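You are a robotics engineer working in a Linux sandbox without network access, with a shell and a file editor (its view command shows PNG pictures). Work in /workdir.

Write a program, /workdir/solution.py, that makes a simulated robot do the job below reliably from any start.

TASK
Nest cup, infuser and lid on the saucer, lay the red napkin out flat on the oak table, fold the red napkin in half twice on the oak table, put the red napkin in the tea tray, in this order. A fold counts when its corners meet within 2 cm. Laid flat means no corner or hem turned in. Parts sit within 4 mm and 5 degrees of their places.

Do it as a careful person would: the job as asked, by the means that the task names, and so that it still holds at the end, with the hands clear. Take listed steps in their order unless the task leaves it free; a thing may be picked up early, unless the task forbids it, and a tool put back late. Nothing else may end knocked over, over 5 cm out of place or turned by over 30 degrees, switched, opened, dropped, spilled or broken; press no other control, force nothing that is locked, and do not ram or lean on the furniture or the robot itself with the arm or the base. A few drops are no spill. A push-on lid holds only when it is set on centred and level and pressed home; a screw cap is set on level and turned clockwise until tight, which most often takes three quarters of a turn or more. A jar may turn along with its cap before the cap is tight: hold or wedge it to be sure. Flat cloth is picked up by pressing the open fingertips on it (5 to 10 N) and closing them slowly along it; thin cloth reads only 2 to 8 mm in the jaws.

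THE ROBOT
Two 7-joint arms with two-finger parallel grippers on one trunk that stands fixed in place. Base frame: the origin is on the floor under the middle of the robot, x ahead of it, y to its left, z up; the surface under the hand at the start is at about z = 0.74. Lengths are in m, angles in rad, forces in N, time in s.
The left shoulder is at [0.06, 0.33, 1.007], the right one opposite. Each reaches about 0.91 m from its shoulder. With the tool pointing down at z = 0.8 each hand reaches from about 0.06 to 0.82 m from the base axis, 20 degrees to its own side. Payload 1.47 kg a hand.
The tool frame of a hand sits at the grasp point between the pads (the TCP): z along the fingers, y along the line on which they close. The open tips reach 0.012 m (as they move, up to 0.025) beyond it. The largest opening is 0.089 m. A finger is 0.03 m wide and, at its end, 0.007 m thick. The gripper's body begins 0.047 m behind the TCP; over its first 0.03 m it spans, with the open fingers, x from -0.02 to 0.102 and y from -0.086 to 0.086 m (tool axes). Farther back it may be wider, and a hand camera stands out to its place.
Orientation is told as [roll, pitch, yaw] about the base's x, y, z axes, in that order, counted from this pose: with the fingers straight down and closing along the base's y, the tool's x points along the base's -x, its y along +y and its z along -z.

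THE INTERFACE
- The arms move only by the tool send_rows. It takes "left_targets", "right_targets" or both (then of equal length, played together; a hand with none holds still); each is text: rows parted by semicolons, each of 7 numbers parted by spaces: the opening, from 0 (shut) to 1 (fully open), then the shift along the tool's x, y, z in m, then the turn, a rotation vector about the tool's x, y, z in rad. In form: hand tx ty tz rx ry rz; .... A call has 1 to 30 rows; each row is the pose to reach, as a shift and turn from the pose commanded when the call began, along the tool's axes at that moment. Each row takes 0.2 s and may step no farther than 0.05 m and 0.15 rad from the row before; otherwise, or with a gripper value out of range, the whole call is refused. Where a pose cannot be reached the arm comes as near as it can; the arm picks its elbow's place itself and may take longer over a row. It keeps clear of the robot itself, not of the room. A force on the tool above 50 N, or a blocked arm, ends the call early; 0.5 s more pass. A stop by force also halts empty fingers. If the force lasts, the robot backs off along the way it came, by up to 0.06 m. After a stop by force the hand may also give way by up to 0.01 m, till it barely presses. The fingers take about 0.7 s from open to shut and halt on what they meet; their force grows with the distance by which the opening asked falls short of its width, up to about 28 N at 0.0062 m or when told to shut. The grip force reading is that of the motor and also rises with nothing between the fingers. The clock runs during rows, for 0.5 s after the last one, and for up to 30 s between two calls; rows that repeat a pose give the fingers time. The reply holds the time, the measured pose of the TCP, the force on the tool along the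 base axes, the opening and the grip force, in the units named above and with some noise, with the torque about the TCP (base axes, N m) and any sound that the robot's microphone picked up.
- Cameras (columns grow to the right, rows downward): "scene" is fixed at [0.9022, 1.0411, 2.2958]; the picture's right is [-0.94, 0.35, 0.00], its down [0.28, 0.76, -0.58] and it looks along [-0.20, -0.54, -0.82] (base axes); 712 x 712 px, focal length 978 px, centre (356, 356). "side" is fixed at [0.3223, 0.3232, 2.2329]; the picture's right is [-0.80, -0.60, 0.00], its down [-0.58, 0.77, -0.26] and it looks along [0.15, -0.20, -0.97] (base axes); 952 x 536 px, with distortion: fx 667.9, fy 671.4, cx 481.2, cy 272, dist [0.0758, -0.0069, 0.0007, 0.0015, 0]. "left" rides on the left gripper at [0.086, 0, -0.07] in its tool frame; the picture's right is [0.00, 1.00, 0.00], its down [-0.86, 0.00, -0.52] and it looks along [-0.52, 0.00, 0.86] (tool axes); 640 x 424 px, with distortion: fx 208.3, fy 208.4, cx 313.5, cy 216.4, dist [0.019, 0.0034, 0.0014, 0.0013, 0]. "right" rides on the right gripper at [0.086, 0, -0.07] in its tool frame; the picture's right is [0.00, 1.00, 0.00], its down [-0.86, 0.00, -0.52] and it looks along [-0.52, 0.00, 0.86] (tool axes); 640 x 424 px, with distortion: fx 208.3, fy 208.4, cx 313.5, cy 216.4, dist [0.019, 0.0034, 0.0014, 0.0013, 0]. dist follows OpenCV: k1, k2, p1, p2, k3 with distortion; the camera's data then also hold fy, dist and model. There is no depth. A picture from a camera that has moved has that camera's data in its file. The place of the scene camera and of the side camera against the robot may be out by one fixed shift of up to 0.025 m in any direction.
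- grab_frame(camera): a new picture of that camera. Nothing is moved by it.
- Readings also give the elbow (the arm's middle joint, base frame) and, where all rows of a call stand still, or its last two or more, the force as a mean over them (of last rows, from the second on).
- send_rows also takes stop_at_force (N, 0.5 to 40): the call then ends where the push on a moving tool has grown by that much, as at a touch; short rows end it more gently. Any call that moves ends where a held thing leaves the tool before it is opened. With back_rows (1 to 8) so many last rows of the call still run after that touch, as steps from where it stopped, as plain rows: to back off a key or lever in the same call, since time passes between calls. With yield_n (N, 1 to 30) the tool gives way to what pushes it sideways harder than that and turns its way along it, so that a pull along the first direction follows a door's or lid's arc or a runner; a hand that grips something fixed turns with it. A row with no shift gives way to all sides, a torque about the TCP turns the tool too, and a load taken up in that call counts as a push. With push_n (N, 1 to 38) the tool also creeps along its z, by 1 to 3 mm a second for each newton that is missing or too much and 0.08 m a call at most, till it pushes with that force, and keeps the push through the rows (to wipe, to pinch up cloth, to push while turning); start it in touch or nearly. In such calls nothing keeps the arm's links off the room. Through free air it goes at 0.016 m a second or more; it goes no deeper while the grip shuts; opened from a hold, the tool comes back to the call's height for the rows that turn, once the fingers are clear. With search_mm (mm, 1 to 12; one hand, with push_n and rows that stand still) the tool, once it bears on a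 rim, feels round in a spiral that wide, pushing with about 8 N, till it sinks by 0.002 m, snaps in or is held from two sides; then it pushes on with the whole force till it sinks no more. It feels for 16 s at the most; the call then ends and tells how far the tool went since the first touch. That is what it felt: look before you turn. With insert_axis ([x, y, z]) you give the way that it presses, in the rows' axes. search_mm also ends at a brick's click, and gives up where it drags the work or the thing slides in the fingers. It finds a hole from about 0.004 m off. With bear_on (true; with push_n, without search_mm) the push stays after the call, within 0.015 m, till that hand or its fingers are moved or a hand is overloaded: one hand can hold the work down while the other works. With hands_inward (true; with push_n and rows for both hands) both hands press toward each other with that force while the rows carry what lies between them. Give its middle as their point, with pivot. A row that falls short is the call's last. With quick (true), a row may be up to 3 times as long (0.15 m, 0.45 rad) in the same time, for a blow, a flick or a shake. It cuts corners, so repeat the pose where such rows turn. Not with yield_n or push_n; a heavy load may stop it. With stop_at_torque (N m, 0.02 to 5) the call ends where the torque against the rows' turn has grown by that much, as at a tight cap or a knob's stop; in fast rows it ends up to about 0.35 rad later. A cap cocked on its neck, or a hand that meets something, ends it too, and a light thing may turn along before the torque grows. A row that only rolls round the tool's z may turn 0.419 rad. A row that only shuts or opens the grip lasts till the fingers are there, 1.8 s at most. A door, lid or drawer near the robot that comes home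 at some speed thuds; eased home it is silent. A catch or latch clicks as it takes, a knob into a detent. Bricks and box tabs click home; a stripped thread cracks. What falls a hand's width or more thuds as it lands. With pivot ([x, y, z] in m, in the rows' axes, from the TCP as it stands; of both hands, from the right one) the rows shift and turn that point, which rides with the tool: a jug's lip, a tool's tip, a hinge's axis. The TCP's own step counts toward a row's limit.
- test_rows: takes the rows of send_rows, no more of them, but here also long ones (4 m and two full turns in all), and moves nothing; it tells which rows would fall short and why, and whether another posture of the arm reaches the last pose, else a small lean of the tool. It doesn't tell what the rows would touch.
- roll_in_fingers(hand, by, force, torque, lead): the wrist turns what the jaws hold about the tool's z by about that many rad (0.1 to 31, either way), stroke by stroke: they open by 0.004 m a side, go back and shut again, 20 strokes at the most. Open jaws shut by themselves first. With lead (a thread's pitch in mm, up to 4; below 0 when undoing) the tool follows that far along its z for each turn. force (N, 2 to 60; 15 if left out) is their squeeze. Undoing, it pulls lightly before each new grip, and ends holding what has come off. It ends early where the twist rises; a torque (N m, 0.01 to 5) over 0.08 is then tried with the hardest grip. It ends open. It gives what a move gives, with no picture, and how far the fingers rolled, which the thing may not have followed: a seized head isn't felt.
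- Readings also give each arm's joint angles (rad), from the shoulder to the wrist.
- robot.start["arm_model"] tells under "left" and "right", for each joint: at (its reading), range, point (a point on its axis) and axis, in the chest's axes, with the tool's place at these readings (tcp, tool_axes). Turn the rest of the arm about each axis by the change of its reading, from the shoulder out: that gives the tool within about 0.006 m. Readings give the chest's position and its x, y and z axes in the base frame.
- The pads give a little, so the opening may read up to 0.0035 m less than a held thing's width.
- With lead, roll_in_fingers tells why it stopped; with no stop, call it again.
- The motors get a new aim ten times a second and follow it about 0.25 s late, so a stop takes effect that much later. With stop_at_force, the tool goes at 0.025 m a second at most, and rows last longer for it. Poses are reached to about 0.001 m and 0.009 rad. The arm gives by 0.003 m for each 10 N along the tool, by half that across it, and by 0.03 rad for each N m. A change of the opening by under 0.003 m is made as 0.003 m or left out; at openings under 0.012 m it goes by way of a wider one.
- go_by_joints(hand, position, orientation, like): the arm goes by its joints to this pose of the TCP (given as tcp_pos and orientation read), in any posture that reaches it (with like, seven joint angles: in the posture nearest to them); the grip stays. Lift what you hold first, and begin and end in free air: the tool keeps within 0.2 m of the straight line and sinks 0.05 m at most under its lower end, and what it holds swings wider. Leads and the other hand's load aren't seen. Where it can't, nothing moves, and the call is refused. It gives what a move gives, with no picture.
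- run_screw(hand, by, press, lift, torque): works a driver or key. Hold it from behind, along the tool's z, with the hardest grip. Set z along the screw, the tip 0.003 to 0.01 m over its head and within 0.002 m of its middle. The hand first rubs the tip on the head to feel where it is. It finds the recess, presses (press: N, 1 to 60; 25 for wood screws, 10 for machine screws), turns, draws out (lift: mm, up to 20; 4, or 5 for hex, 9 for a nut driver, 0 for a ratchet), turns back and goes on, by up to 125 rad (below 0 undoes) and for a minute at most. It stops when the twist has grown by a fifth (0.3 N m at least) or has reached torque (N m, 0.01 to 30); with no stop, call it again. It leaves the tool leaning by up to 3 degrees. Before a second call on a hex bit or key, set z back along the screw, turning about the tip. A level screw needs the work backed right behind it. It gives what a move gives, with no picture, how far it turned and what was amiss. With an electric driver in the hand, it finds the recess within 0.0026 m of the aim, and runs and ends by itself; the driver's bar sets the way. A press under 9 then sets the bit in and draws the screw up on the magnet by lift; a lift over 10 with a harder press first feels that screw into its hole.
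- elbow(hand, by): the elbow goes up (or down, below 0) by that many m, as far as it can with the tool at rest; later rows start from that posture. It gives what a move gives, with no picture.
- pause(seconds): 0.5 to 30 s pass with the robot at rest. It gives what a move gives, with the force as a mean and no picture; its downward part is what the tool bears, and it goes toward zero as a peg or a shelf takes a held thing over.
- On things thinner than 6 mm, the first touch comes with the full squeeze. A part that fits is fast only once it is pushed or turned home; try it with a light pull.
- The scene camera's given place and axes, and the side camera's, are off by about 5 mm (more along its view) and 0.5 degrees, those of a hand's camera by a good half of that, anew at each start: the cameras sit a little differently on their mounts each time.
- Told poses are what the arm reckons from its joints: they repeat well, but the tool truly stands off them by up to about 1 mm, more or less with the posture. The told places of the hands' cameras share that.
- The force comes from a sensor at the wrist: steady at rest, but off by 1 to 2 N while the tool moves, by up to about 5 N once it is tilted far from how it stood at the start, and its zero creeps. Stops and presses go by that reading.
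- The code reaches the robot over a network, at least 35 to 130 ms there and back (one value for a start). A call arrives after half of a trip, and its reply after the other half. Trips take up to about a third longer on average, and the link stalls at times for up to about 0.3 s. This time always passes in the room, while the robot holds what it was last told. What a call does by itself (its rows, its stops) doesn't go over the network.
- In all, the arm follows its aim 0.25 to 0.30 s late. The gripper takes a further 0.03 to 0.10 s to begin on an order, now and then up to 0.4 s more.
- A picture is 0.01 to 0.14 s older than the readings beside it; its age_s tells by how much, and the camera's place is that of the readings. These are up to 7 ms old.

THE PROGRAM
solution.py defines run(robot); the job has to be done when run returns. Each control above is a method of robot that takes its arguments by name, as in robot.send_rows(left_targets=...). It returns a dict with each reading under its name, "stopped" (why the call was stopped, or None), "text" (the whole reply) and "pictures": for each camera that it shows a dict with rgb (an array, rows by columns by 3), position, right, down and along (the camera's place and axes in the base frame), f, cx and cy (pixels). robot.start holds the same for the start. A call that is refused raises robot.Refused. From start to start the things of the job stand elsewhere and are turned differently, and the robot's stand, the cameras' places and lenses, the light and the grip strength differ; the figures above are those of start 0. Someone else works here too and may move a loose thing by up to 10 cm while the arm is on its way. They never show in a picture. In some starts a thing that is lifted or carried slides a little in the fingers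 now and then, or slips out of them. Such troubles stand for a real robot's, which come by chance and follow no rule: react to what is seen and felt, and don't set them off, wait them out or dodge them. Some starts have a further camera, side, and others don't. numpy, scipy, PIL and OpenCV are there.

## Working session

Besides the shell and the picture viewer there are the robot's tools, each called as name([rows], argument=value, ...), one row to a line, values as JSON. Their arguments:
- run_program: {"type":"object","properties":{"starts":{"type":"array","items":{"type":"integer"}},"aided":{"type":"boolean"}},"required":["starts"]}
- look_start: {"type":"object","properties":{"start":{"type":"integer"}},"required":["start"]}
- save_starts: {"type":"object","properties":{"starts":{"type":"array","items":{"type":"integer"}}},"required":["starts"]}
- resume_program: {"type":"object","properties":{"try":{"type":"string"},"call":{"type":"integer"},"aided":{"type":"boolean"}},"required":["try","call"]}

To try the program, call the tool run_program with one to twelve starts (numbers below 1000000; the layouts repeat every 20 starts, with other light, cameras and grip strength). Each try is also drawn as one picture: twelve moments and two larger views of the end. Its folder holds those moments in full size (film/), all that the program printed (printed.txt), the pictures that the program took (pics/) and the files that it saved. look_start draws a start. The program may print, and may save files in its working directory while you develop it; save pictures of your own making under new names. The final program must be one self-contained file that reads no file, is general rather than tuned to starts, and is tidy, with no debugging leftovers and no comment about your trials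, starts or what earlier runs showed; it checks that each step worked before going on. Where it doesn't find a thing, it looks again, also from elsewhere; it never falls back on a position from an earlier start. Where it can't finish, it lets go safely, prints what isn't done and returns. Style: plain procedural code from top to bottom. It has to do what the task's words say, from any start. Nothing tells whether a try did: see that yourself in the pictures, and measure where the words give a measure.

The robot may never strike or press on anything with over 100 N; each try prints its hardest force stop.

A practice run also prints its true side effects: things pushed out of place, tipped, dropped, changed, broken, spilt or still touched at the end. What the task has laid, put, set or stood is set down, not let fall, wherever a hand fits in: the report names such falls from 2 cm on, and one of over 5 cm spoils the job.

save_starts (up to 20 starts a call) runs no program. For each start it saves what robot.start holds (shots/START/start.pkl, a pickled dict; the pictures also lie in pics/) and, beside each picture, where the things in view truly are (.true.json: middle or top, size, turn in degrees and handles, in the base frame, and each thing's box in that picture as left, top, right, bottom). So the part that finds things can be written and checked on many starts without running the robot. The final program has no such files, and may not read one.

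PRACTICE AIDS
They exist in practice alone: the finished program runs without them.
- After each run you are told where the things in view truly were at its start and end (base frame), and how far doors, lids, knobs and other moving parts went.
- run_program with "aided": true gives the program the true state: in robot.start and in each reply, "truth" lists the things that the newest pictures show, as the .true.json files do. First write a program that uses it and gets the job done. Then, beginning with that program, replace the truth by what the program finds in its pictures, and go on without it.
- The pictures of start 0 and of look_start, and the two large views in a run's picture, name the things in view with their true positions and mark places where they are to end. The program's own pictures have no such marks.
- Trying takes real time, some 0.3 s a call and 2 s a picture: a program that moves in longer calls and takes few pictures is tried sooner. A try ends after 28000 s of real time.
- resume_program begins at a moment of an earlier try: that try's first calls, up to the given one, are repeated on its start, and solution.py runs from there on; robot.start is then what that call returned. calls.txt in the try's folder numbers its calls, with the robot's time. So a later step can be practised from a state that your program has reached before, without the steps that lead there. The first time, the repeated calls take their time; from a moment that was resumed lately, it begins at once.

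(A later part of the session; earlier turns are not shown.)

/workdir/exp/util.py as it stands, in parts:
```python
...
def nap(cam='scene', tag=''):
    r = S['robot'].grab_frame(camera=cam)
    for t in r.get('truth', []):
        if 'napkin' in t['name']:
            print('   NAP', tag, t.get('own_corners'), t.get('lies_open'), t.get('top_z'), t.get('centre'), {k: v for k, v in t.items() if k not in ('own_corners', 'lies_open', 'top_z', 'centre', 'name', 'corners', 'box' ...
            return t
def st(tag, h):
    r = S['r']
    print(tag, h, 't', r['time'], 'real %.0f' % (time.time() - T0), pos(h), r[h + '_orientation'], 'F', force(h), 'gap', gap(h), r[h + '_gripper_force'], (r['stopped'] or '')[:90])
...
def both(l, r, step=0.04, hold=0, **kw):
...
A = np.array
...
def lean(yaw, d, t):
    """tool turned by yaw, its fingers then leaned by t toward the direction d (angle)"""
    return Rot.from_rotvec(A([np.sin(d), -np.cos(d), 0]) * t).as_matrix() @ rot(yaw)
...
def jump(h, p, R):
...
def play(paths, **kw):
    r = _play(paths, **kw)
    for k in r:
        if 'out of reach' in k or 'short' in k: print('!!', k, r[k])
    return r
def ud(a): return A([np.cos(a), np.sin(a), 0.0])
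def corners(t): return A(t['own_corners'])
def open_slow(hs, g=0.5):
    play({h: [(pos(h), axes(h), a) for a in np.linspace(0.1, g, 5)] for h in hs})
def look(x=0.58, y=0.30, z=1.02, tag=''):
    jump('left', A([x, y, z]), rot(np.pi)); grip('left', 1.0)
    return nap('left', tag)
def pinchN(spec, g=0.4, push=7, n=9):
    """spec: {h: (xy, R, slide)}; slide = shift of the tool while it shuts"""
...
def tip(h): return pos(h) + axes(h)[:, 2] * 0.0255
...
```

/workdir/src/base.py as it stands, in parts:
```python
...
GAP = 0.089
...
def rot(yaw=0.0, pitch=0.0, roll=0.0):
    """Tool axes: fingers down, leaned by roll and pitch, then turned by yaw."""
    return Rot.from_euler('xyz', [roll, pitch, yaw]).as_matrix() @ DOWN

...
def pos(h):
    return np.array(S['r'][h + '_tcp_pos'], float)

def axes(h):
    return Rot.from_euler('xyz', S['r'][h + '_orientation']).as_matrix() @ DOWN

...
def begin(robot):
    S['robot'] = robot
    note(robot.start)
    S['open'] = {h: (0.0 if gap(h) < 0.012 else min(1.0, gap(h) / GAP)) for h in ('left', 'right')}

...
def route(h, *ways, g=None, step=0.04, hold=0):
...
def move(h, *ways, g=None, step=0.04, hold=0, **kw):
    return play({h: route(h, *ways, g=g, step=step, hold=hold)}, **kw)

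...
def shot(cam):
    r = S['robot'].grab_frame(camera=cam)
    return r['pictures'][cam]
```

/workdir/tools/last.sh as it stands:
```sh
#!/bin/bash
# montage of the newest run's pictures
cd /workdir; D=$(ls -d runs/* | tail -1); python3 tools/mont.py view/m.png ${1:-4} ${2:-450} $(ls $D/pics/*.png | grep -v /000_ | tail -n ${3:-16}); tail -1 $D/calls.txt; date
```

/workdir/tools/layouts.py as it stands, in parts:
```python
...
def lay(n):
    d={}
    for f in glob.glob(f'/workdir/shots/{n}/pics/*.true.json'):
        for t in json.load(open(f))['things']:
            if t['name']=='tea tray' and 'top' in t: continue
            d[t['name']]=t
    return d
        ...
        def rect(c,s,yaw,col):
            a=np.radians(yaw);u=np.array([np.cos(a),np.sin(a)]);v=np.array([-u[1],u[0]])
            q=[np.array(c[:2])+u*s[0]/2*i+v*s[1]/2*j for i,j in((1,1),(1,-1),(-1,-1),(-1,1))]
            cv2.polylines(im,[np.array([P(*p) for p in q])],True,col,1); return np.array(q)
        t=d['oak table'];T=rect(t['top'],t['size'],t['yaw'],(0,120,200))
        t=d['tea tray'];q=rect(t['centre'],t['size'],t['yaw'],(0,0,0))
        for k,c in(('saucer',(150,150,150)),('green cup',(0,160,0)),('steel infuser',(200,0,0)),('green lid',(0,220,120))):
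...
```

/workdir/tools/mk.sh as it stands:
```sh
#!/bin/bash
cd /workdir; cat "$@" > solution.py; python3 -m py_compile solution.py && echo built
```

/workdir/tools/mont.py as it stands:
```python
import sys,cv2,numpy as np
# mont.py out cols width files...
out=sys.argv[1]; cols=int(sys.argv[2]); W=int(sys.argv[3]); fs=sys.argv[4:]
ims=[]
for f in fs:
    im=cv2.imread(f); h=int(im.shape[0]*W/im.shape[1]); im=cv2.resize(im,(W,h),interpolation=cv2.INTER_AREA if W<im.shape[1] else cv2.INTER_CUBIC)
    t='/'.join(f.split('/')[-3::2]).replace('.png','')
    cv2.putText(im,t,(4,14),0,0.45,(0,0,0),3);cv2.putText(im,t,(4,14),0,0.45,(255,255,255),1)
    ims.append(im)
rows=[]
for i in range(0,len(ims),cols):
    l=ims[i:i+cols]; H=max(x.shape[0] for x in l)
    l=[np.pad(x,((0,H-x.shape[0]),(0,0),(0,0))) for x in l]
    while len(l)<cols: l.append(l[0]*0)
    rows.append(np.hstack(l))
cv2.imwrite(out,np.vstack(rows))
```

resume_program(try="023_start0", call=124, aided=true)

```text
start 0: the program ran to its end; ended at 225 s after 17 calls; force stops 0; side effects: none; picture: runs/026_start0/film.png
truly, at the start (base frame, m): green cup middle [0.584, -0.339, 0.783], turned -108.0 degrees; steel infuser middle [0.48, -0.305, 0.777], turned -108.0 degrees; green lid middle [0.563, -0.227, 0.761], turned -108.0 degrees; red napkin middle [0.708, 0.429, 0.758], its own corners [[0.748, 0.464, 0.741], [0.803, 0.397, 0.744], [0.682, 0.284, 0.741], [0.596, 0.501, 0.741]], 32% lying open; oak table top [0.674, -0.085, 0.74], turned 90.0 degrees; tea tray top [0.538, -0.303, 0.746], turned 72.0 degrees; tea tray middle [0.538, -0.303, 0.751], turned 72.0 degrees; saucer middle [0.49, -0.453, 0.752], turned -108.0 degrees
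truly, at the end (base frame, m): green cup middle [0.584, -0.339, 0.783], turned -108.0 degrees; steel infuser middle [0.48, -0.305, 0.777], turned -108.0 degrees; green lid middle [0.563, -0.227, 0.761], turned -108.0 degrees; red napkin middle [0.453, 0.272, 0.751], its own corners [[0.465, 0.414, 0.741], [0.451, 0.248, 0.741], [0.382, 0.306, 0.742], [0.362, 0.315, 0.741]], 29% lying open; oak table top [0.674, -0.085, 0.74], turned 90.0 degrees; tea tray top [0.538, -0.303, 0.746], turned 72.0 degrees; tea tray middle [0.538, -0.303, 0.751], turned 72.0 degrees; saucer middle [0.49, -0.453, 0.752], turned -108.0 degrees
   NAP  [[0.364, 0.453, 0.741], [0.362, 0.116, 0.741], [0.36, 0.12, 0.742], [0.362, 0.444, 0.741]] 0.49 0.758 [0.439, 0.283, 0.742] {}
touch (exp z 0.7655) left t 202.1 real 9 [0.4443 0.2839 0.7659] [0.003, 0.0, -3.136] F [-0.1  0.2  0.4] gap 0.0396 0.0 stopped in row 5 (left hand): the force on the tool changed by as much as was asked; the c
pinched left t 210.8 real 42 [0.4467 0.2833 0.7661] [0.005, 0.007, -3.135] F [-1.4  0.5 13.9] gap 0.0021 11.8 
   NAP  [[0.367, 0.447, 0.741], [0.368, 0.123, 0.741], [0.368, 0.135, 0.743], [0.364, 0.427, 0.741]] 0.46 0.765 [0.441, 0.284, 0.743] {}
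up left t 214.7 real 60 [0.4448 0.3832 0.9388] [0.002, -0.004, -3.136] F [ 0.   0.2 -0.6] gap 0.0021 11.6 
   NAP  [[0.457, 0.418, 0.741], [0.451, 0.251, 0.747], [0.375, 0.359, 0.763], [0.368, 0.406, 0.768]] 0.17 0.929 [0.447, 0.361, 0.812] {}
end left t 218.7 real 81 [0.4447 0.1727 0.7671] [0.0, -0.004, -3.134] F [0.2 0.7 2. ] gap 0.0021 11.9 
   NAP  [[0.469, 0.409, 0.741], [0.451, 0.248, 0.74], [0.381, 0.304, 0.749], [0.361, 0.307, 0.744]] 0.28 0.778 [0.452, 0.267, 0.751] {}
   NAP  [[0.466, 0.414, 0.741], [0.451, 0.248, 0.741], [0.381, 0.307, 0.743], [0.362, 0.316, 0.741]] 0.29 0.78 [0.453, 0.273, 0.751] {}
jump left took 1.1 [0.115, -0.115, 0.08, 2.372, 0.014, 0.885, 0.185] [0.078, 0.324, 1.304] [ 0.0005 -0.0002  0.0001] None
   NAP  [[0.465, 0.414, 0.741], [0.451, 0.248, 0.741], [0.382, 0.306, 0.742], [0.362, 0.315, 0.741]] 0.29 0.78 [0.453, 0.272, 0.751] {}
```

```bash
cd /workdir; tools/last.sh 3 600 6
```

```text
141 224.6 s grab_frame
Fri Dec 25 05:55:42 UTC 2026
```

View /workdir/view/m.png

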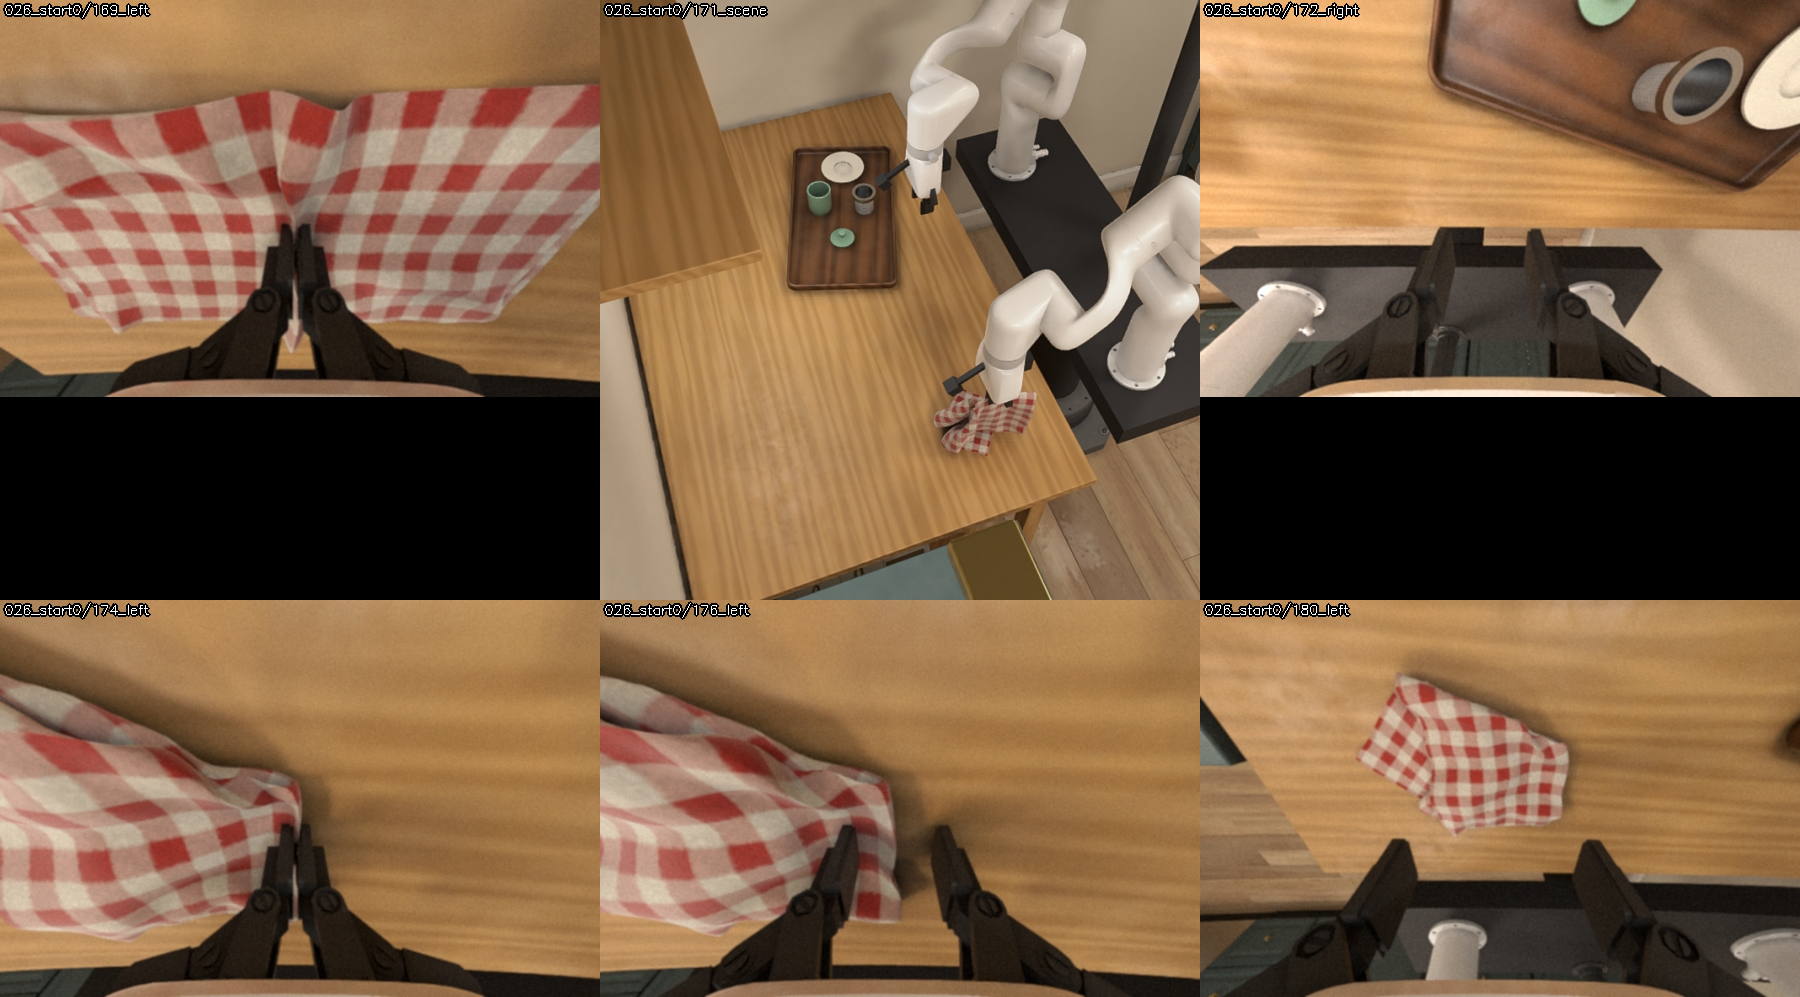

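View /workdir/view/lay.png

```text
The path /workdir/view/lay.png does not exist. Please provide a valid path.
```

```bash
cd /workdir; python3 - <<'EOF'
s=open('tools/layouts.py').read()
s=s.replace("            if t['name']=='tea tray' and 'top' in t: continue\n","            if t['name']=='tea tray': t=dict(t,centre=t.get('centre',t.get('top')),size=[.46,.26])\n")
s=s.replace("        t=d['tea tray'];q=rect(t['centre'],t['size'],t['yaw'],(0,0,0))","        t=d.get('tea tray',dict(centre=[0,0],size=[0,0],yaw=0));q=rect(t['centre'],t['size'],t['yaw'],(0,0,0))")
open('tools/layouts.py','w').write(s)
EOF
python3 tools/layouts.py; python3 tools/mont.py view/m.png 3 600 $(ls runs/025_start0/pics/*.png | tail -6)
```

```text
(no output)
```

View /workdir/view/lay.png

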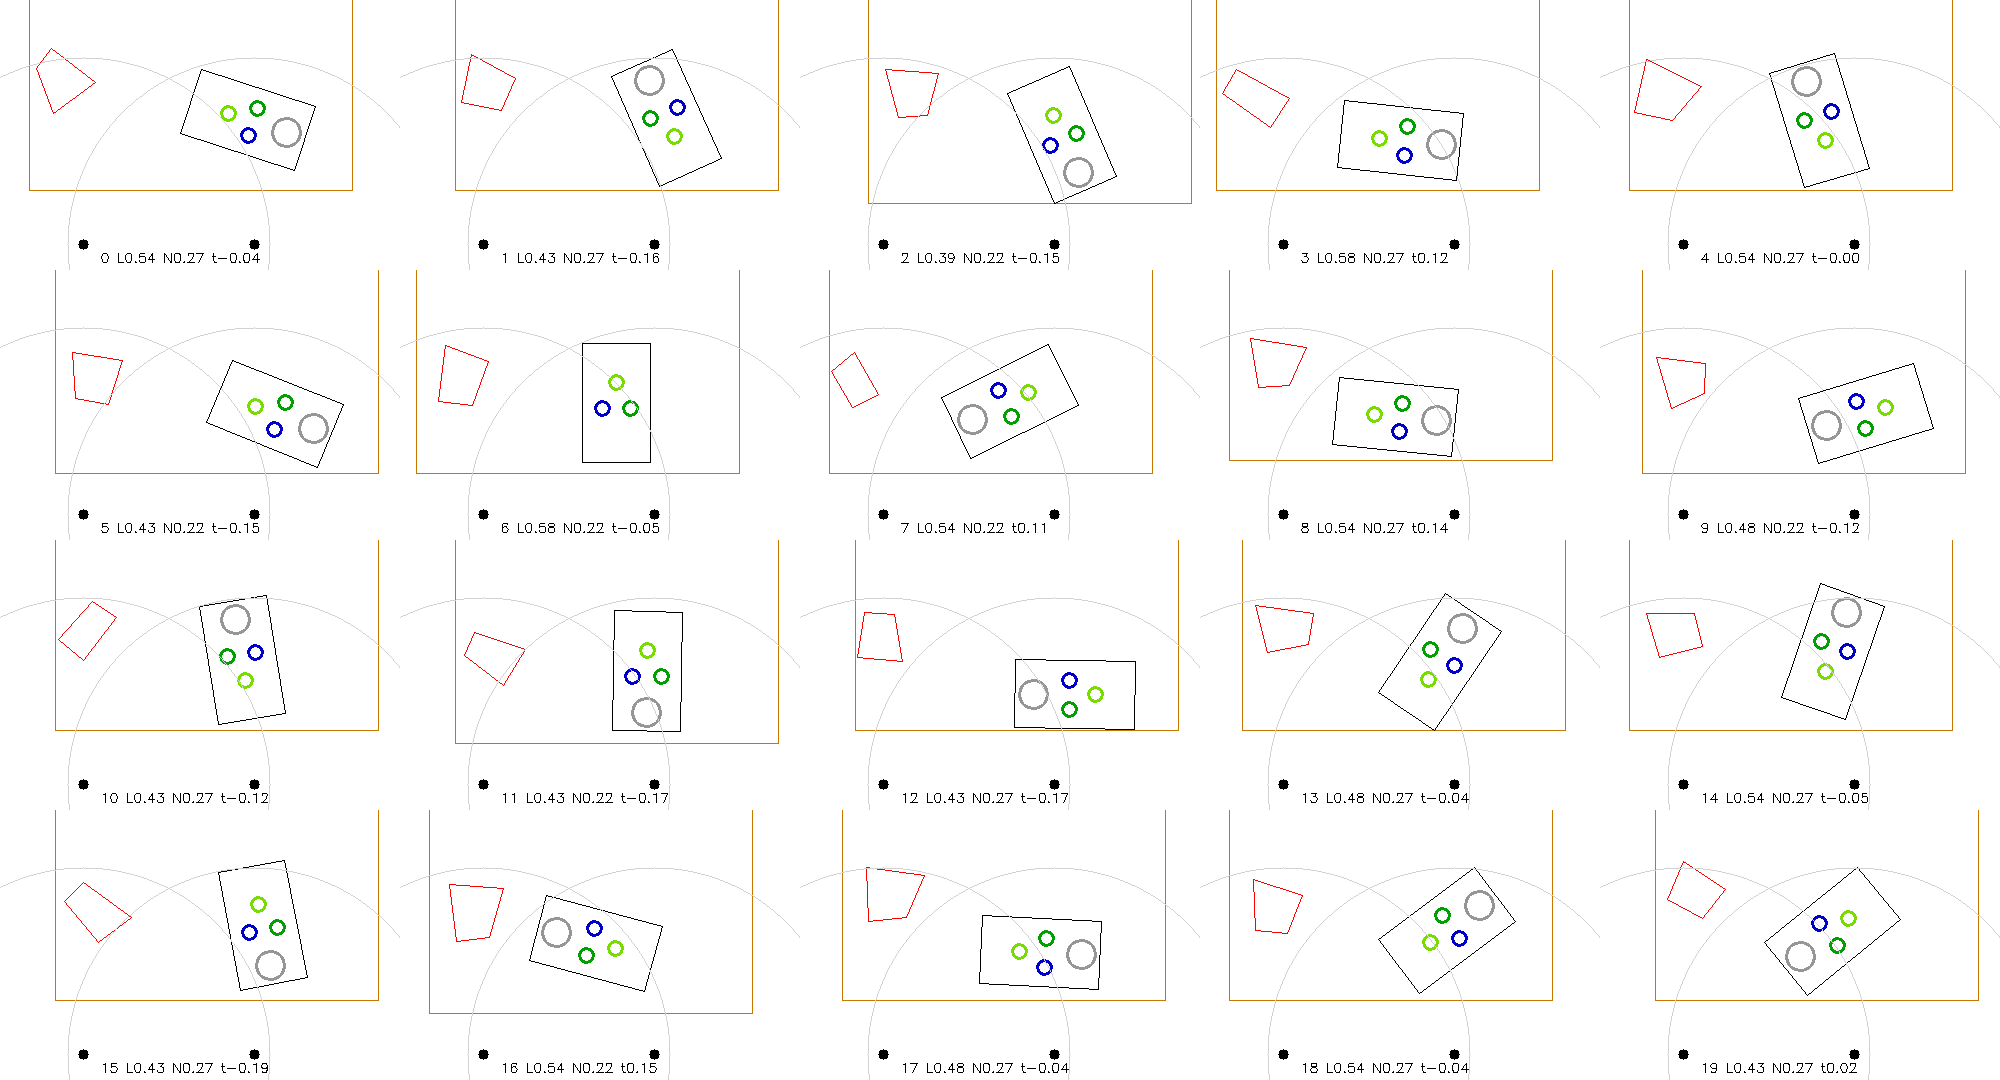

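View /workdir/view/m.png

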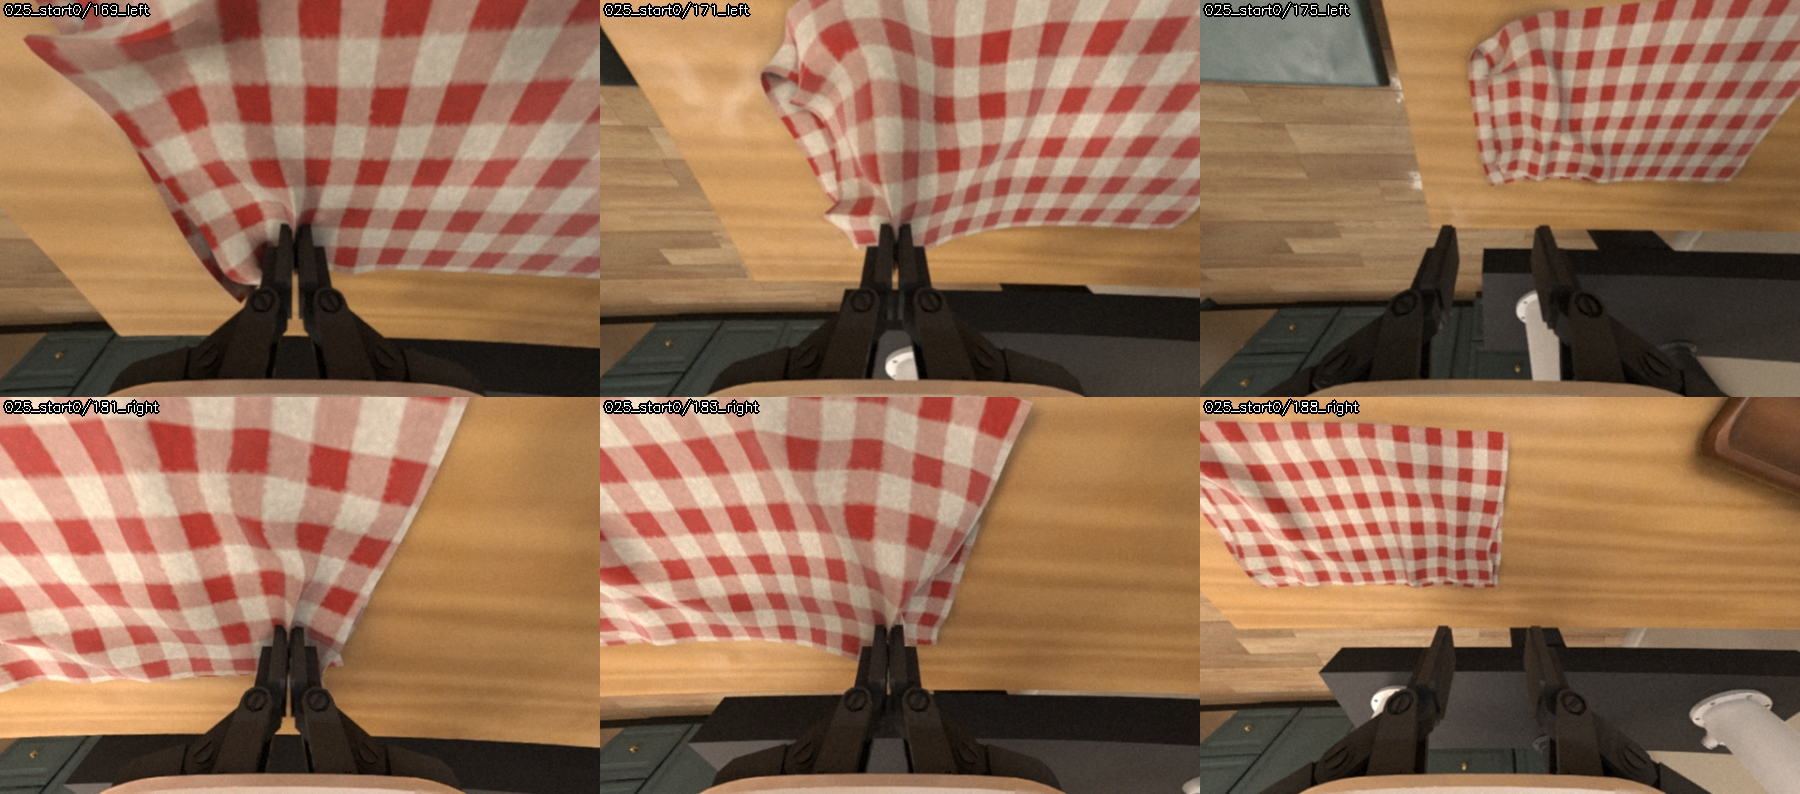

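```bash
cd /workdir; cat >> exp/util.py <<'EOF'
def tipway(ways, step=0.025, hold=0, **kw):
    """ways: list of ((tipL, RL), (tipR, RR))"""
    return both([(A(l[0]) - l[1][:, 2] * 0.0255, l[1]) for l, r in ways], [(A(r[0]) - r[1][:, 2] * 0.0255, r[1]) for l, r in ways], step=step, hold=hold, **kw)
def P3(p, z): return A([p[0], p[1], z])
EOF
cat > exp/g2.py <<'EOF'
def run(robot):
    begin(robot)
    C = corners(nap('left'))
    g = 0.4; dl = 0.004
    xl = (C[3] + C[0]) / 2 + [-dl, -0.017, 0]; xr = (C[2] + C[1]) / 2 + [-dl, 0.017, 0]
    Rl = rot(-np.pi / 2); Rr = rot(-np.pi / 2)
    jump('left', A([xl[0], xl[1], 0.84]), Rl)
    jump('right', A([xr[0], xr[1], 0.84]), Rr)
    pinchN({'left': (xl, Rl, [0, 0, 0]), 'right': (xr, Rr, [0, 0, 0])}, g=g)
    C = corners(nap('left'))
    w = np.linalg.norm(tip('left') - tip('right')); print('w', w)
    m0 = (tip('left') + tip('right')) / 2
    def pose(m, z, a, roll):
        a = np.radians(a); e = ud(a)
        return ((P3(m + e * w / 2, z), rot(a - np.pi)), (P3(m - e * w / 2, z), lean(a - np.pi, a + np.pi / 2, roll)))
    a = 20; d = ud(np.radians(a - 90)); end = A([0.47, 0.29, 0]) + 0.075 * d
    tipway([pose(m0, 0.80, 90, 0), pose(m0, 0.925, 90, 0), pose(A([0.44, 0.30, 0]), 0.925, 65, 0.4), pose(A([0.43, 0.34, 0]), 0.925, 42, 0.7), pose(end - 0.21 * d, 0.92, a, 0.9)], hold=4)
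    st('up', 'left'); st('up', 'right'); nap('scene')
    tipway([pose(end - 0.18 * d, 0.90, a, 0.85), pose(end - 0.04 * d, 0.78, a, 0.45), pose(end, 0.748, a, 0.3)], step=0.02)
    st('end', 'left'); st('end', 'right'); nap('scene')
    open_slow(('left', 'right'), 0.3)
    both([pos('left') + [0, 0, 0.07]], [pos('right') + [0.0, 0, 0.07]])
    jump('right', A([0.40, -0.12, 0.95]), rot(np.pi))
    look(0.48, 0.30, 0.93)
EOF
tools/mk.sh src/base.py exp/util.py exp/g2.py
```

```text
built
```

resume_program(try="015_start0", call=101, aided=true)

```text
start 0: the program ran to its end; ended at 203 s after 19 calls; force stops 0; side effects: none; picture: runs/027_start0/film.png
truly, at the start (base frame, m): green cup middle [0.584, -0.339, 0.783], turned -108.0 degrees; steel infuser middle [0.48, -0.305, 0.777], turned -108.0 degrees; green lid middle [0.563, -0.227, 0.761], turned -108.0 degrees; red napkin middle [0.708, 0.429, 0.758], its own corners [[0.748, 0.464, 0.741], [0.803, 0.397, 0.744], [0.682, 0.284, 0.741], [0.596, 0.501, 0.741]], 32% lying open; oak table top [0.674, -0.085, 0.74], turned 90.0 degrees; tea tray top [0.538, -0.303, 0.746], turned 72.0 degrees; tea tray middle [0.538, -0.303, 0.751], turned 72.0 degrees; saucer middle [0.49, -0.453, 0.752], turned -108.0 degrees
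truly, at the end (base frame, m): green cup middle [0.584, -0.339, 0.783], turned -108.0 degrees; steel infuser middle [0.48, -0.305, 0.777], turned -108.0 degrees; green lid middle [0.563, -0.227, 0.761], turned -108.0 degrees; red napkin middle [0.467, 0.28, 0.742], its own corners [[0.6, 0.413, 0.741], [0.285, 0.293, 0.741], [0.286, 0.285, 0.742], [0.587, 0.411, 0.741]], 50% lying open; oak table top [0.674, -0.085, 0.74], turned 90.0 degrees; tea tray top [0.538, -0.303, 0.746], turned 72.0 degrees; tea tray middle [0.538, -0.303, 0.751], turned 72.0 degrees; saucer middle [0.49, -0.453, 0.752], turned -108.0 degrees
   NAP  [[0.604, 0.475, 0.747], [0.625, 0.142, 0.741], [0.294, 0.139, 0.741], [0.293, 0.455, 0.741]] 0.95 0.755 [0.454, 0.301, 0.742] {}
jump left took 2.3 [-0.155, -0.016, -0.141, 2.466, -0.009, 0.693, 1.283] [0.105, 0.345, 1.301] [-0.0003  0.0001 -0.0001] None
jump right took 3.0 [0.887, 0.66, 0.0, 1.48, 0.003, 1.002, -0.684] [0.2001, -0.1578, 1.2059] [-0.0003 -0.0006 -0.0003] None
touch (exp z 0.7655) left t 171.1 real 7 [0.4452 0.4481 0.766 ] [0.002, -0.005, -1.569] F [ 0.  -0.3  0.2] gap 0.0361 0.5 stopped in row 5 (left hand): the force on the tool changed by as much as was asked; the c
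touch (exp z 0.7655) right t 172.6 real 11 [0.4561 0.1574 0.7659] [0.004, -0.002, -1.571] F [-0.5  0.1  1.2] gap 0.0361 0.5 stopped in row 5 (right hand): the force on the tool changed by as much as was asked; the 
pinched left t 176.3 real 19 [0.4467 0.4485 0.7659] [0.007, -0.007, -1.572] F [0.2 0.  5.1] gap 0.0021 20.4 
pinched right t 184.3 real 49 [0.4565 0.1595 0.7661] [0.009, 0.0, -1.569] F [-1.2 -0.1  8.1] gap 0.0021 12.4 
   NAP  [[0.594, 0.475, 0.745], [0.606, 0.14, 0.741], [0.334, 0.12, 0.741], [0.295, 0.448, 0.741]] 0.86 0.756 [0.456, 0.298, 0.742] {}
w 0.288992329682891
up left t 190.3 real 79 [0.5588 0.4663 0.9414] [-0.003, -0.005, -2.789] F [-0.2  0.  -0.5] gap 0.0021 19.8 
up right t 190.3 real 79 [0.295  0.3471 0.9309] [-0.9, -0.005, -2.791] F [2.4 0.4 3.3] gap 0.0021 12.0 
   NAP  [[0.577, 0.482, 0.767], [0.267, 0.361, 0.771], [0.262, 0.354, 0.778], [0.561, 0.479, 0.769]] 0.1 0.927 [0.419, 0.417, 0.844] {}
end left t 194.2 real 95 [0.632  0.2684 0.7736] [0.002, 0.0, -2.789] F [-0.4  0.   0.3] gap 0.0021 19.9 
end right t 194.2 real 95 [0.3619 0.1629 0.7731] [-0.3, 0.001, -2.798] F [0.6 0.9 3.2] gap 0.0021 12.1 
   NAP  [[0.6, 0.413, 0.741], [0.285, 0.292, 0.742], [0.284, 0.282, 0.742], [0.587, 0.411, 0.741]] 0.49 0.761 [0.467, 0.28, 0.742] {}
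jump right took 1.6 [0.569, -0.213, -0.017, 2.32, 0.002, 1.033, 0.553] [0.0509, -0.337, 1.3041] [0.0005 0.0004 0.0001] None
jump left took 1.6 [0.063, -0.117, 0.01, 2.281, -0.003, 0.979, 0.077] [0.0781, 0.3279, 1.3041] [0.     0.0001 0.0004] None
   NAP  [[0.6, 0.413, 0.741], [0.285, 0.293, 0.741], [0.286, 0.285, 0.742], [0.587, 0.411, 0.741]] 0.5 0.77 [0.467, 0.28, 0.742] {}
```

```bash
cd /workdir; tools/last.sh 2 700 4
```

```text
120 202.6 s grab_frame
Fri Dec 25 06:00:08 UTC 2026
```

View /workdir/view/m.png

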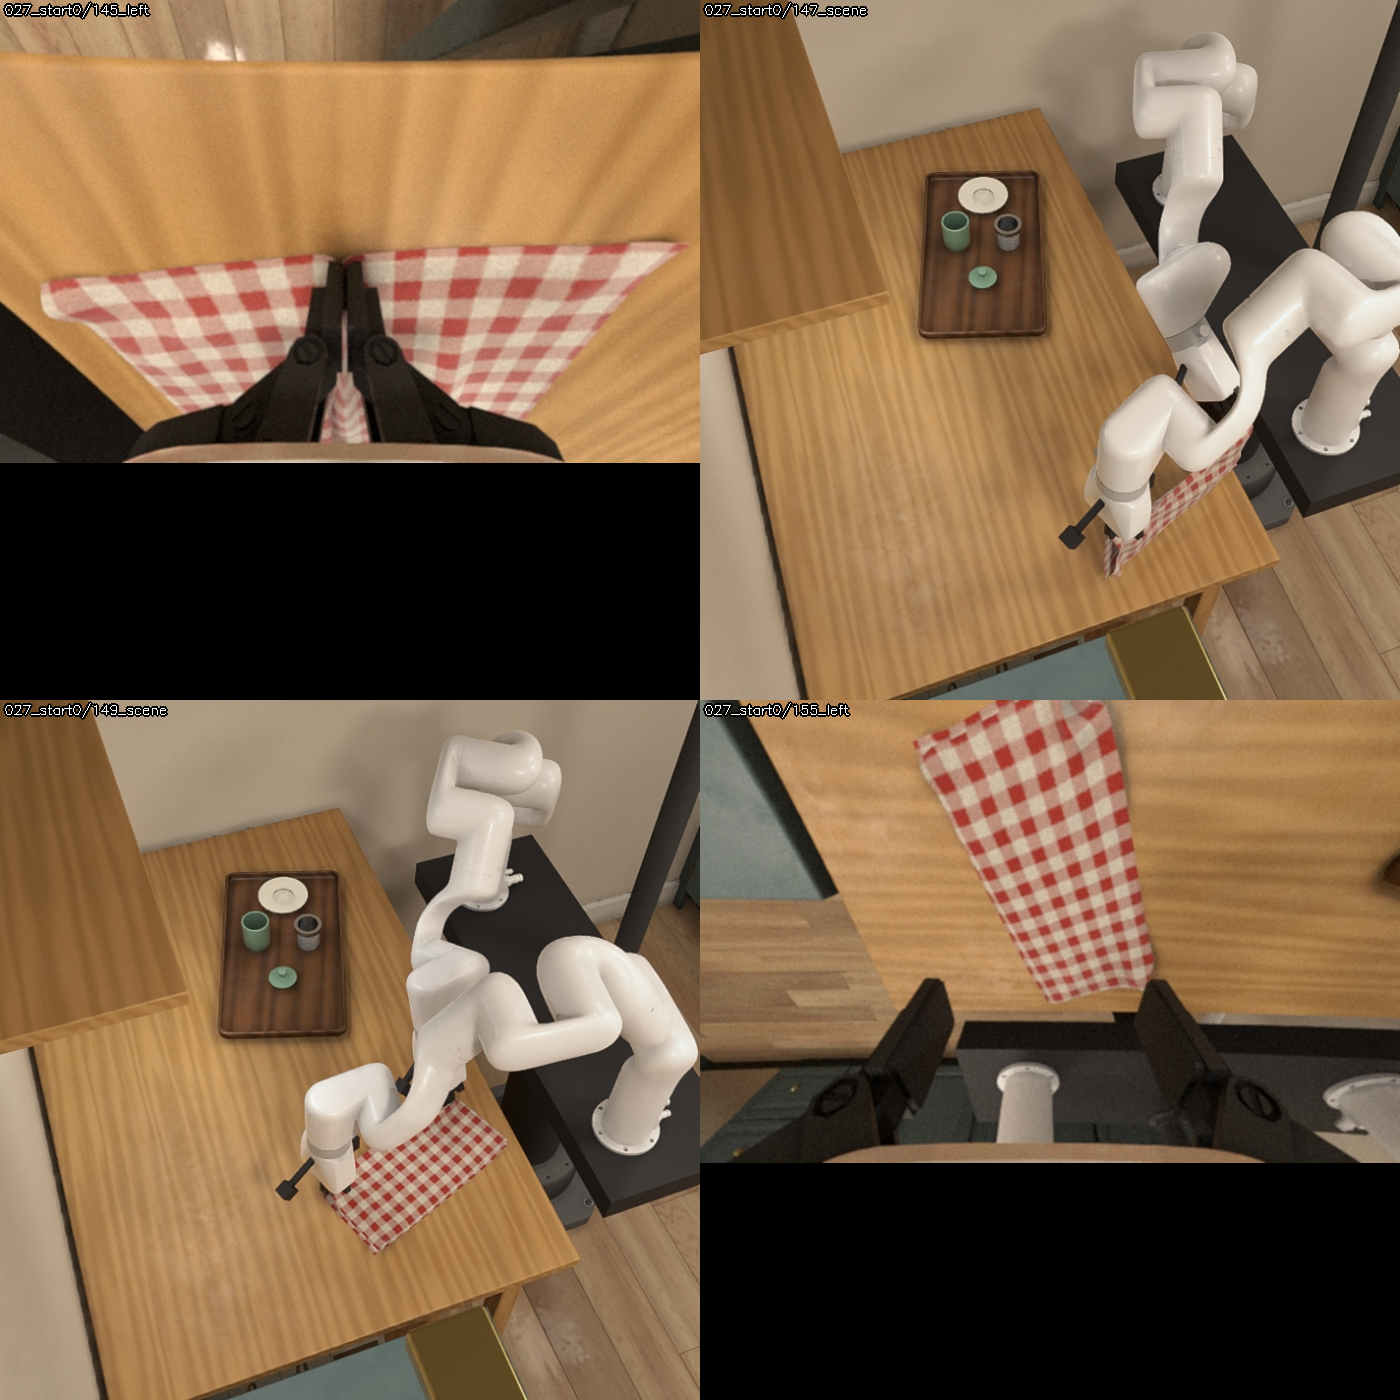

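```bash
cd /workdir; cat >> exp/util.py <<'EOF'
def pinchB(spec, g=0.4, push=7, steps=None):
    """both hands at once; xy is the place of the lowest edge of the tips (their middle if upright)"""
    P = {}
    for h, (xy, R) in spec.items():
        s = -np.sign(R[2, 0]) if abs(R[2, 0]) > 0.05 else 0.0
        P[h] = A([xy[0], xy[1], 0.74]) - R @ A([s * 0.014, 0, 0.0255])
    play({h: route(h, (P[h] + [0, 0, 0.04], spec[h][1]), P[h] + [0, 0, 0.008], g=g) for h in spec})
    for h in spec:
        move(h, P[h] - [0, 0, 0.012], step=0.004, stop_at_force=2)
        st('touch (exp z %.4f)' % P[h][2], h)
    gs = [g] * 4 + list(np.linspace(g, 0.1, int(round((g - 0.1) / 0.06)) + 1)[1:]) + [0, 0]
    play({h: [(pos(h), axes(h), a) for a in gs] for h in spec}, push_n=push)
    for h in spec: st('pinched', h)
EOF
cat > exp/g3.py <<'EOF'
def run(robot):
    begin(robot)
    C = corners(nap('left'))
    e = C[0] - C[1]; a = np.arctan2(e[1], e[0]); e = ud(a); n = ud(a + np.pi / 2)
    mo = (C[0] + C[1]) / 2
    xl = mo - 0.003 * n; xr = mo - 0.157 * n
    Rl = lean(a + np.pi / 2, a - np.pi / 2, 0.6); Rr = lean(a - np.pi / 2, a + np.pi / 2, 0.6)
    jump('left', P3(xl + 0.03 * n, 0.84), Rl)
    jump('right', P3(xr - 0.03 * n, 0.84), Rr)
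    shot('left'); shot('right')
    pinchB({'left': (xl, Rl), 'right': (xr, Rr)}, g=0.4, push=8)
    D = corners(nap('left')); shot('right'); print(np.round((D - C) * 1000).tolist())
    l0, r0 = tip('left'), tip('right')
    def pose(s, z): return ((l0 + s * e + [0, 0, z], Rl), (r0 + s * e + [0, 0, z], Rr))
    tipway([pose(0, 0.05), pose(0, 0.18), pose(0.05, 0.18)], hold=3)
    st('up', 'left'); st('up', 'right'); nap('scene')
    tipway([pose(0.02, 0.16), pose(-0.11, 0.04), pose(-0.15, 0.008)], step=0.02)
    nap('scene')
    open_slow(('left', 'right'), 0.4)
    both([pos('left') + [0, 0, 0.07]], [pos('right') + [0.0, 0, 0.07]])
    jump('right', A([0.40, -0.12, 0.95]), rot(np.pi))
    look(0.42, 0.26, 0.90)
EOF
tools/mk.sh src/base.py exp/util.py exp/g3.py
```

```text
built
```

resume_program(try="027_start0", call=120, aided=true)

```text
start 0: the program ran to its end; ended at 239 s after 21 calls; force stops 0; side effects: none; picture: runs/028_start0/film.png
truly, at the start (base frame, m): green cup middle [0.584, -0.339, 0.783], turned -108.0 degrees; steel infuser middle [0.48, -0.305, 0.777], turned -108.0 degrees; green lid middle [0.563, -0.227, 0.761], turned -108.0 degrees; red napkin middle [0.708, 0.429, 0.758], its own corners [[0.748, 0.464, 0.741], [0.803, 0.397, 0.744], [0.682, 0.284, 0.741], [0.596, 0.501, 0.741]], 32% lying open; oak table top [0.674, -0.085, 0.74], turned 90.0 degrees; tea tray top [0.538, -0.303, 0.746], turned 72.0 degrees; tea tray middle [0.538, -0.303, 0.751], turned 72.0 degrees; saucer middle [0.49, -0.453, 0.752], turned -108.0 degrees
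truly, at the end (base frame, m): green cup middle [0.584, -0.339, 0.783], turned -108.0 degrees; steel infuser middle [0.48, -0.305, 0.777], turned -108.0 degrees; green lid middle [0.563, -0.227, 0.761], turned -108.0 degrees; red napkin middle [0.409, 0.241, 0.746], its own corners [[0.503, 0.303, 0.741], [0.46, 0.296, 0.741], [0.452, 0.338, 0.741], [0.411, 0.359, 0.741]], 30% lying open; oak table top [0.674, -0.085, 0.74], turned 90.0 degrees; tea tray top [0.538, -0.303, 0.746], turned 72.0 degrees; tea tray middle [0.538, -0.303, 0.751], turned 72.0 degrees; saucer middle [0.49, -0.453, 0.752], turned -108.0 degrees
   NAP  [[0.6, 0.413, 0.741], [0.285, 0.293, 0.741], [0.286, 0.285, 0.742], [0.587, 0.411, 0.741]] 0.5 0.77 [0.467, 0.28, 0.742] {}
jump left took 3.6 [-0.243, -0.035, -0.164, 2.545, 0.834, 0.86, -2.243] [0.098, 0.3479, 1.302] [-0.0004 -0.0002  0.0002] None
jump right took 3.2 [0.414, 0.768, 0.393, 1.497, 0.442, 0.766, -1.557] [0.2699, -0.216, 1.184] [0.0002 0.0005 0.    ] None
touch (exp z 0.7690) left t 213.2 real 112 [0.4428 0.3535 0.7707] [-0.009, 0.601, 1.932] F [-0.3  0.4  0.6] gap 0.0352 0.0 stopped in row 3 (left hand): the force on the tool changed by as much as was asked; the c
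touch (exp z 0.7690) right t 214.6 real 116 [0.4991 0.2037 0.77  ] [0.0, 0.602, -1.208] F [1.4 0.5 3.6] gap 0.0357 0.1 stopped in row 4 (right hand): the force on the tool changed by as much as was asked; the 
pinched left t 218.5 real 129 [0.4449 0.3518 0.7704] [-0.014, 0.606, 1.927] F [-1.2  0.1  9.2] gap 0.0021 16.4 
pinched right t 218.5 real 129 [0.4976 0.208  0.77  ] [0.005, 0.608, -1.202] F [ 0.1 -0.2  9. ] gap 0.0023 23.2 
   NAP  [[0.602, 0.403, 0.741], [0.296, 0.298, 0.741], [0.299, 0.296, 0.743], [0.553, 0.407, 0.741]] 0.47 0.76 [0.467, 0.281, 0.743] {}
[[2.0, -10.0, 0.0], [11.0, 5.0, 0.0], [13.0, 11.0, 1.0], [-34.0, -4.0, 0.0]]
up left t 223.2 real 151 [0.4915 0.3678 0.9457] [0.002, 0.595, 1.937] F [-0.3 -0.1 -0.1] gap 0.0021 16.4 
up right t 223.2 real 151 [0.5446 0.226  0.9442] [-0.007, 0.597, -1.211] F [1.2 0.8 2.4] gap 0.0023 23.8 
   NAP  [[0.503, 0.322, 0.741], [0.465, 0.302, 0.741], [0.476, 0.355, 0.758], [0.495, 0.392, 0.805]] 0.11 0.933 [0.518, 0.288, 0.835] {}
   NAP  [[0.502, 0.302, 0.741], [0.46, 0.296, 0.741], [0.452, 0.338, 0.742], [0.412, 0.359, 0.741]] 0.27 0.774 [0.408, 0.241, 0.748] {}
jump right took 3.3 [0.468, -0.213, 0.079, 2.316, 0.023, 1.038, 0.534] [0.0491, -0.3309, 1.3041] [ 0.0001 -0.0006  0.0001] None
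jump left took 3.4 [0.168, -0.255, 0.026, 2.512, 0.007, 0.887, 0.183] [0.037, 0.3329, 1.3041] [ 0.     -0.0001  0.0001] None
   NAP  [[0.503, 0.303, 0.741], [0.46, 0.296, 0.741], [0.452, 0.338, 0.741], [0.411, 0.359, 0.741]] 0.3 0.773 [0.409, 0.241, 0.746] {}
```

```bash
cd /workdir; tools/last.sh 4 480 7
```

```text
141 239.3 s grab_frame
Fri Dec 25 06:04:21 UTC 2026
```

View /workdir/view/m.png

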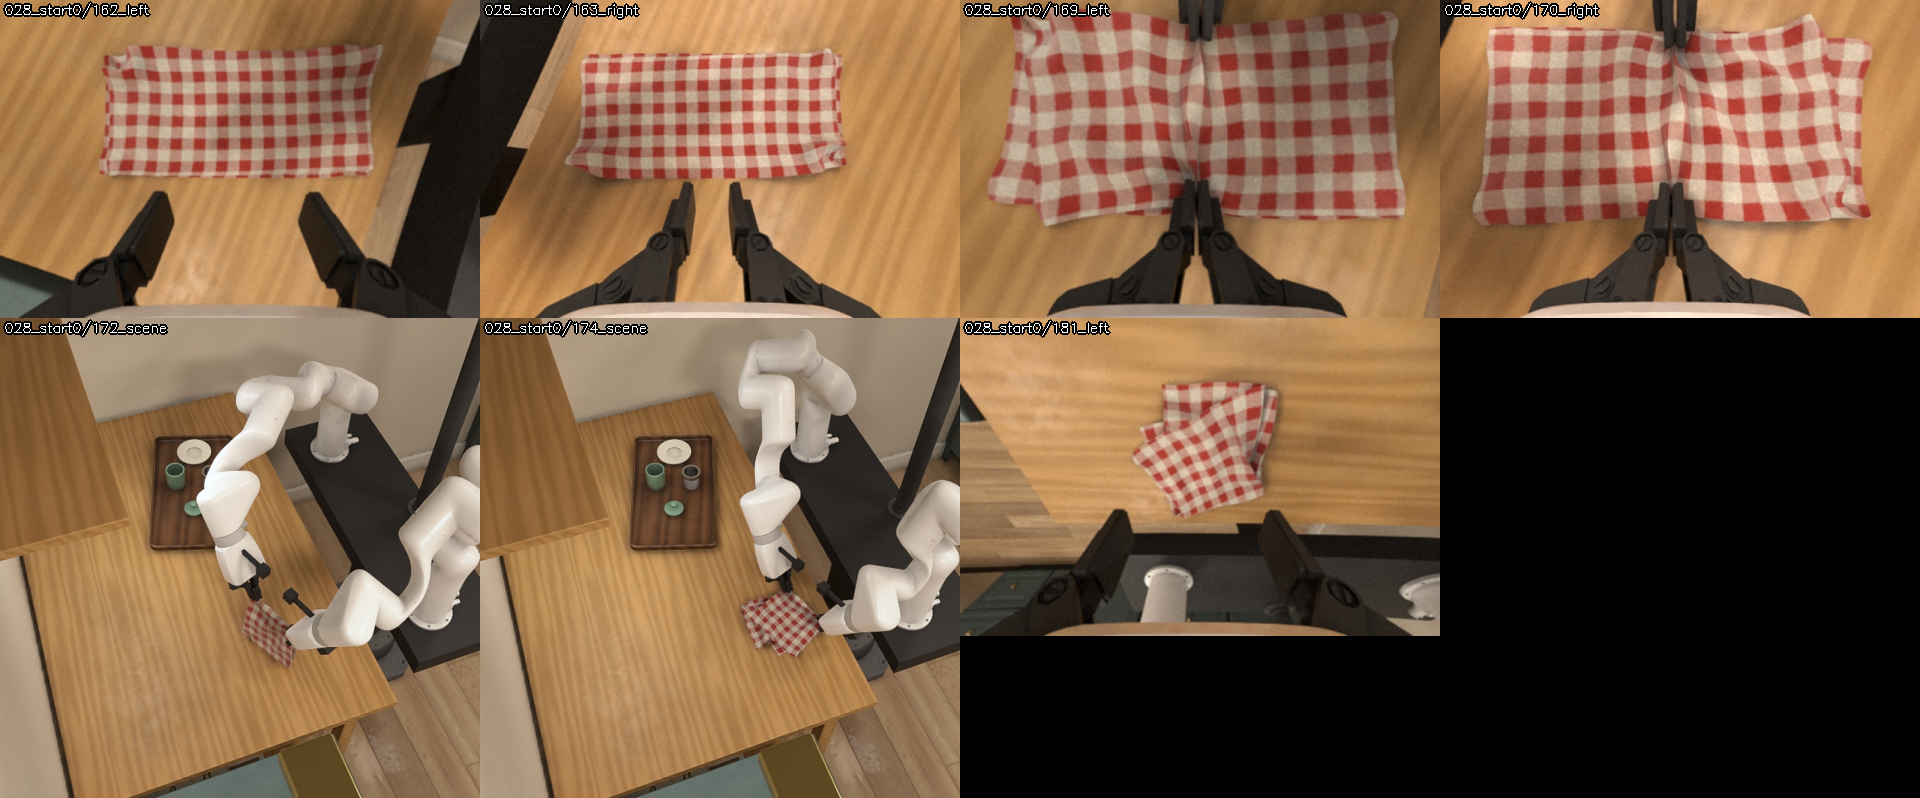

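```bash
cd /workdir; cat >> exp/util.py <<'EOF'
def edge_pinch(h, p, inward, R, inner=0.026, g=0.45, push=7):
    pinchN({h: (A(p) + inward * (inner - g * GAP / 2), R, inward * (g * GAP / 2 - 0.001))}, g=g, push=push)
EOF
cat > exp/g4.py <<'EOF'
def run(robot):
    begin(robot)
    C = corners(nap('left')); h = 'left'
    R = rot(np.pi)
    move(h, A([0.443, 0.44, 0.84]))
    edge_pinch(h, A([0.443, 0.448, 0]), A([0, -1.0, 0]), R)
    D = corners(nap('left')); print(np.round((D - C) * 1000).tolist())
    x = pos(h)[0]
    def go(ps, **kw): move(h, *[A([x, y, z + 0.0255]) for y, z in ps], **kw)
    go([(0.41, 0.80), (0.37, 0.95), (0.38, 1.075)], step=0.025, hold=4)
    st('up', h); nap('scene'); shot('right')
    go([(0.35, 1.05), (0.16, 0.91)], step=0.025)
    C = corners(nap('left')); shot('scene')
    t = (C[1] + C[2]) / 2
    go([(0.22, 0.87), (t[1] - 0.05, 0.79), (t[1] - 0.022, 0.747)], step=0.02)
    st('end', h); nap('left')
    open_slow((h,), 0.5); nap('left')
    move(h, pos(h) + [0, 0, 0.07])
    look(0.46, 0.25, 0.90)
EOF
tools/mk.sh src/base.py exp/util.py exp/g4.py
```

```text
built
```

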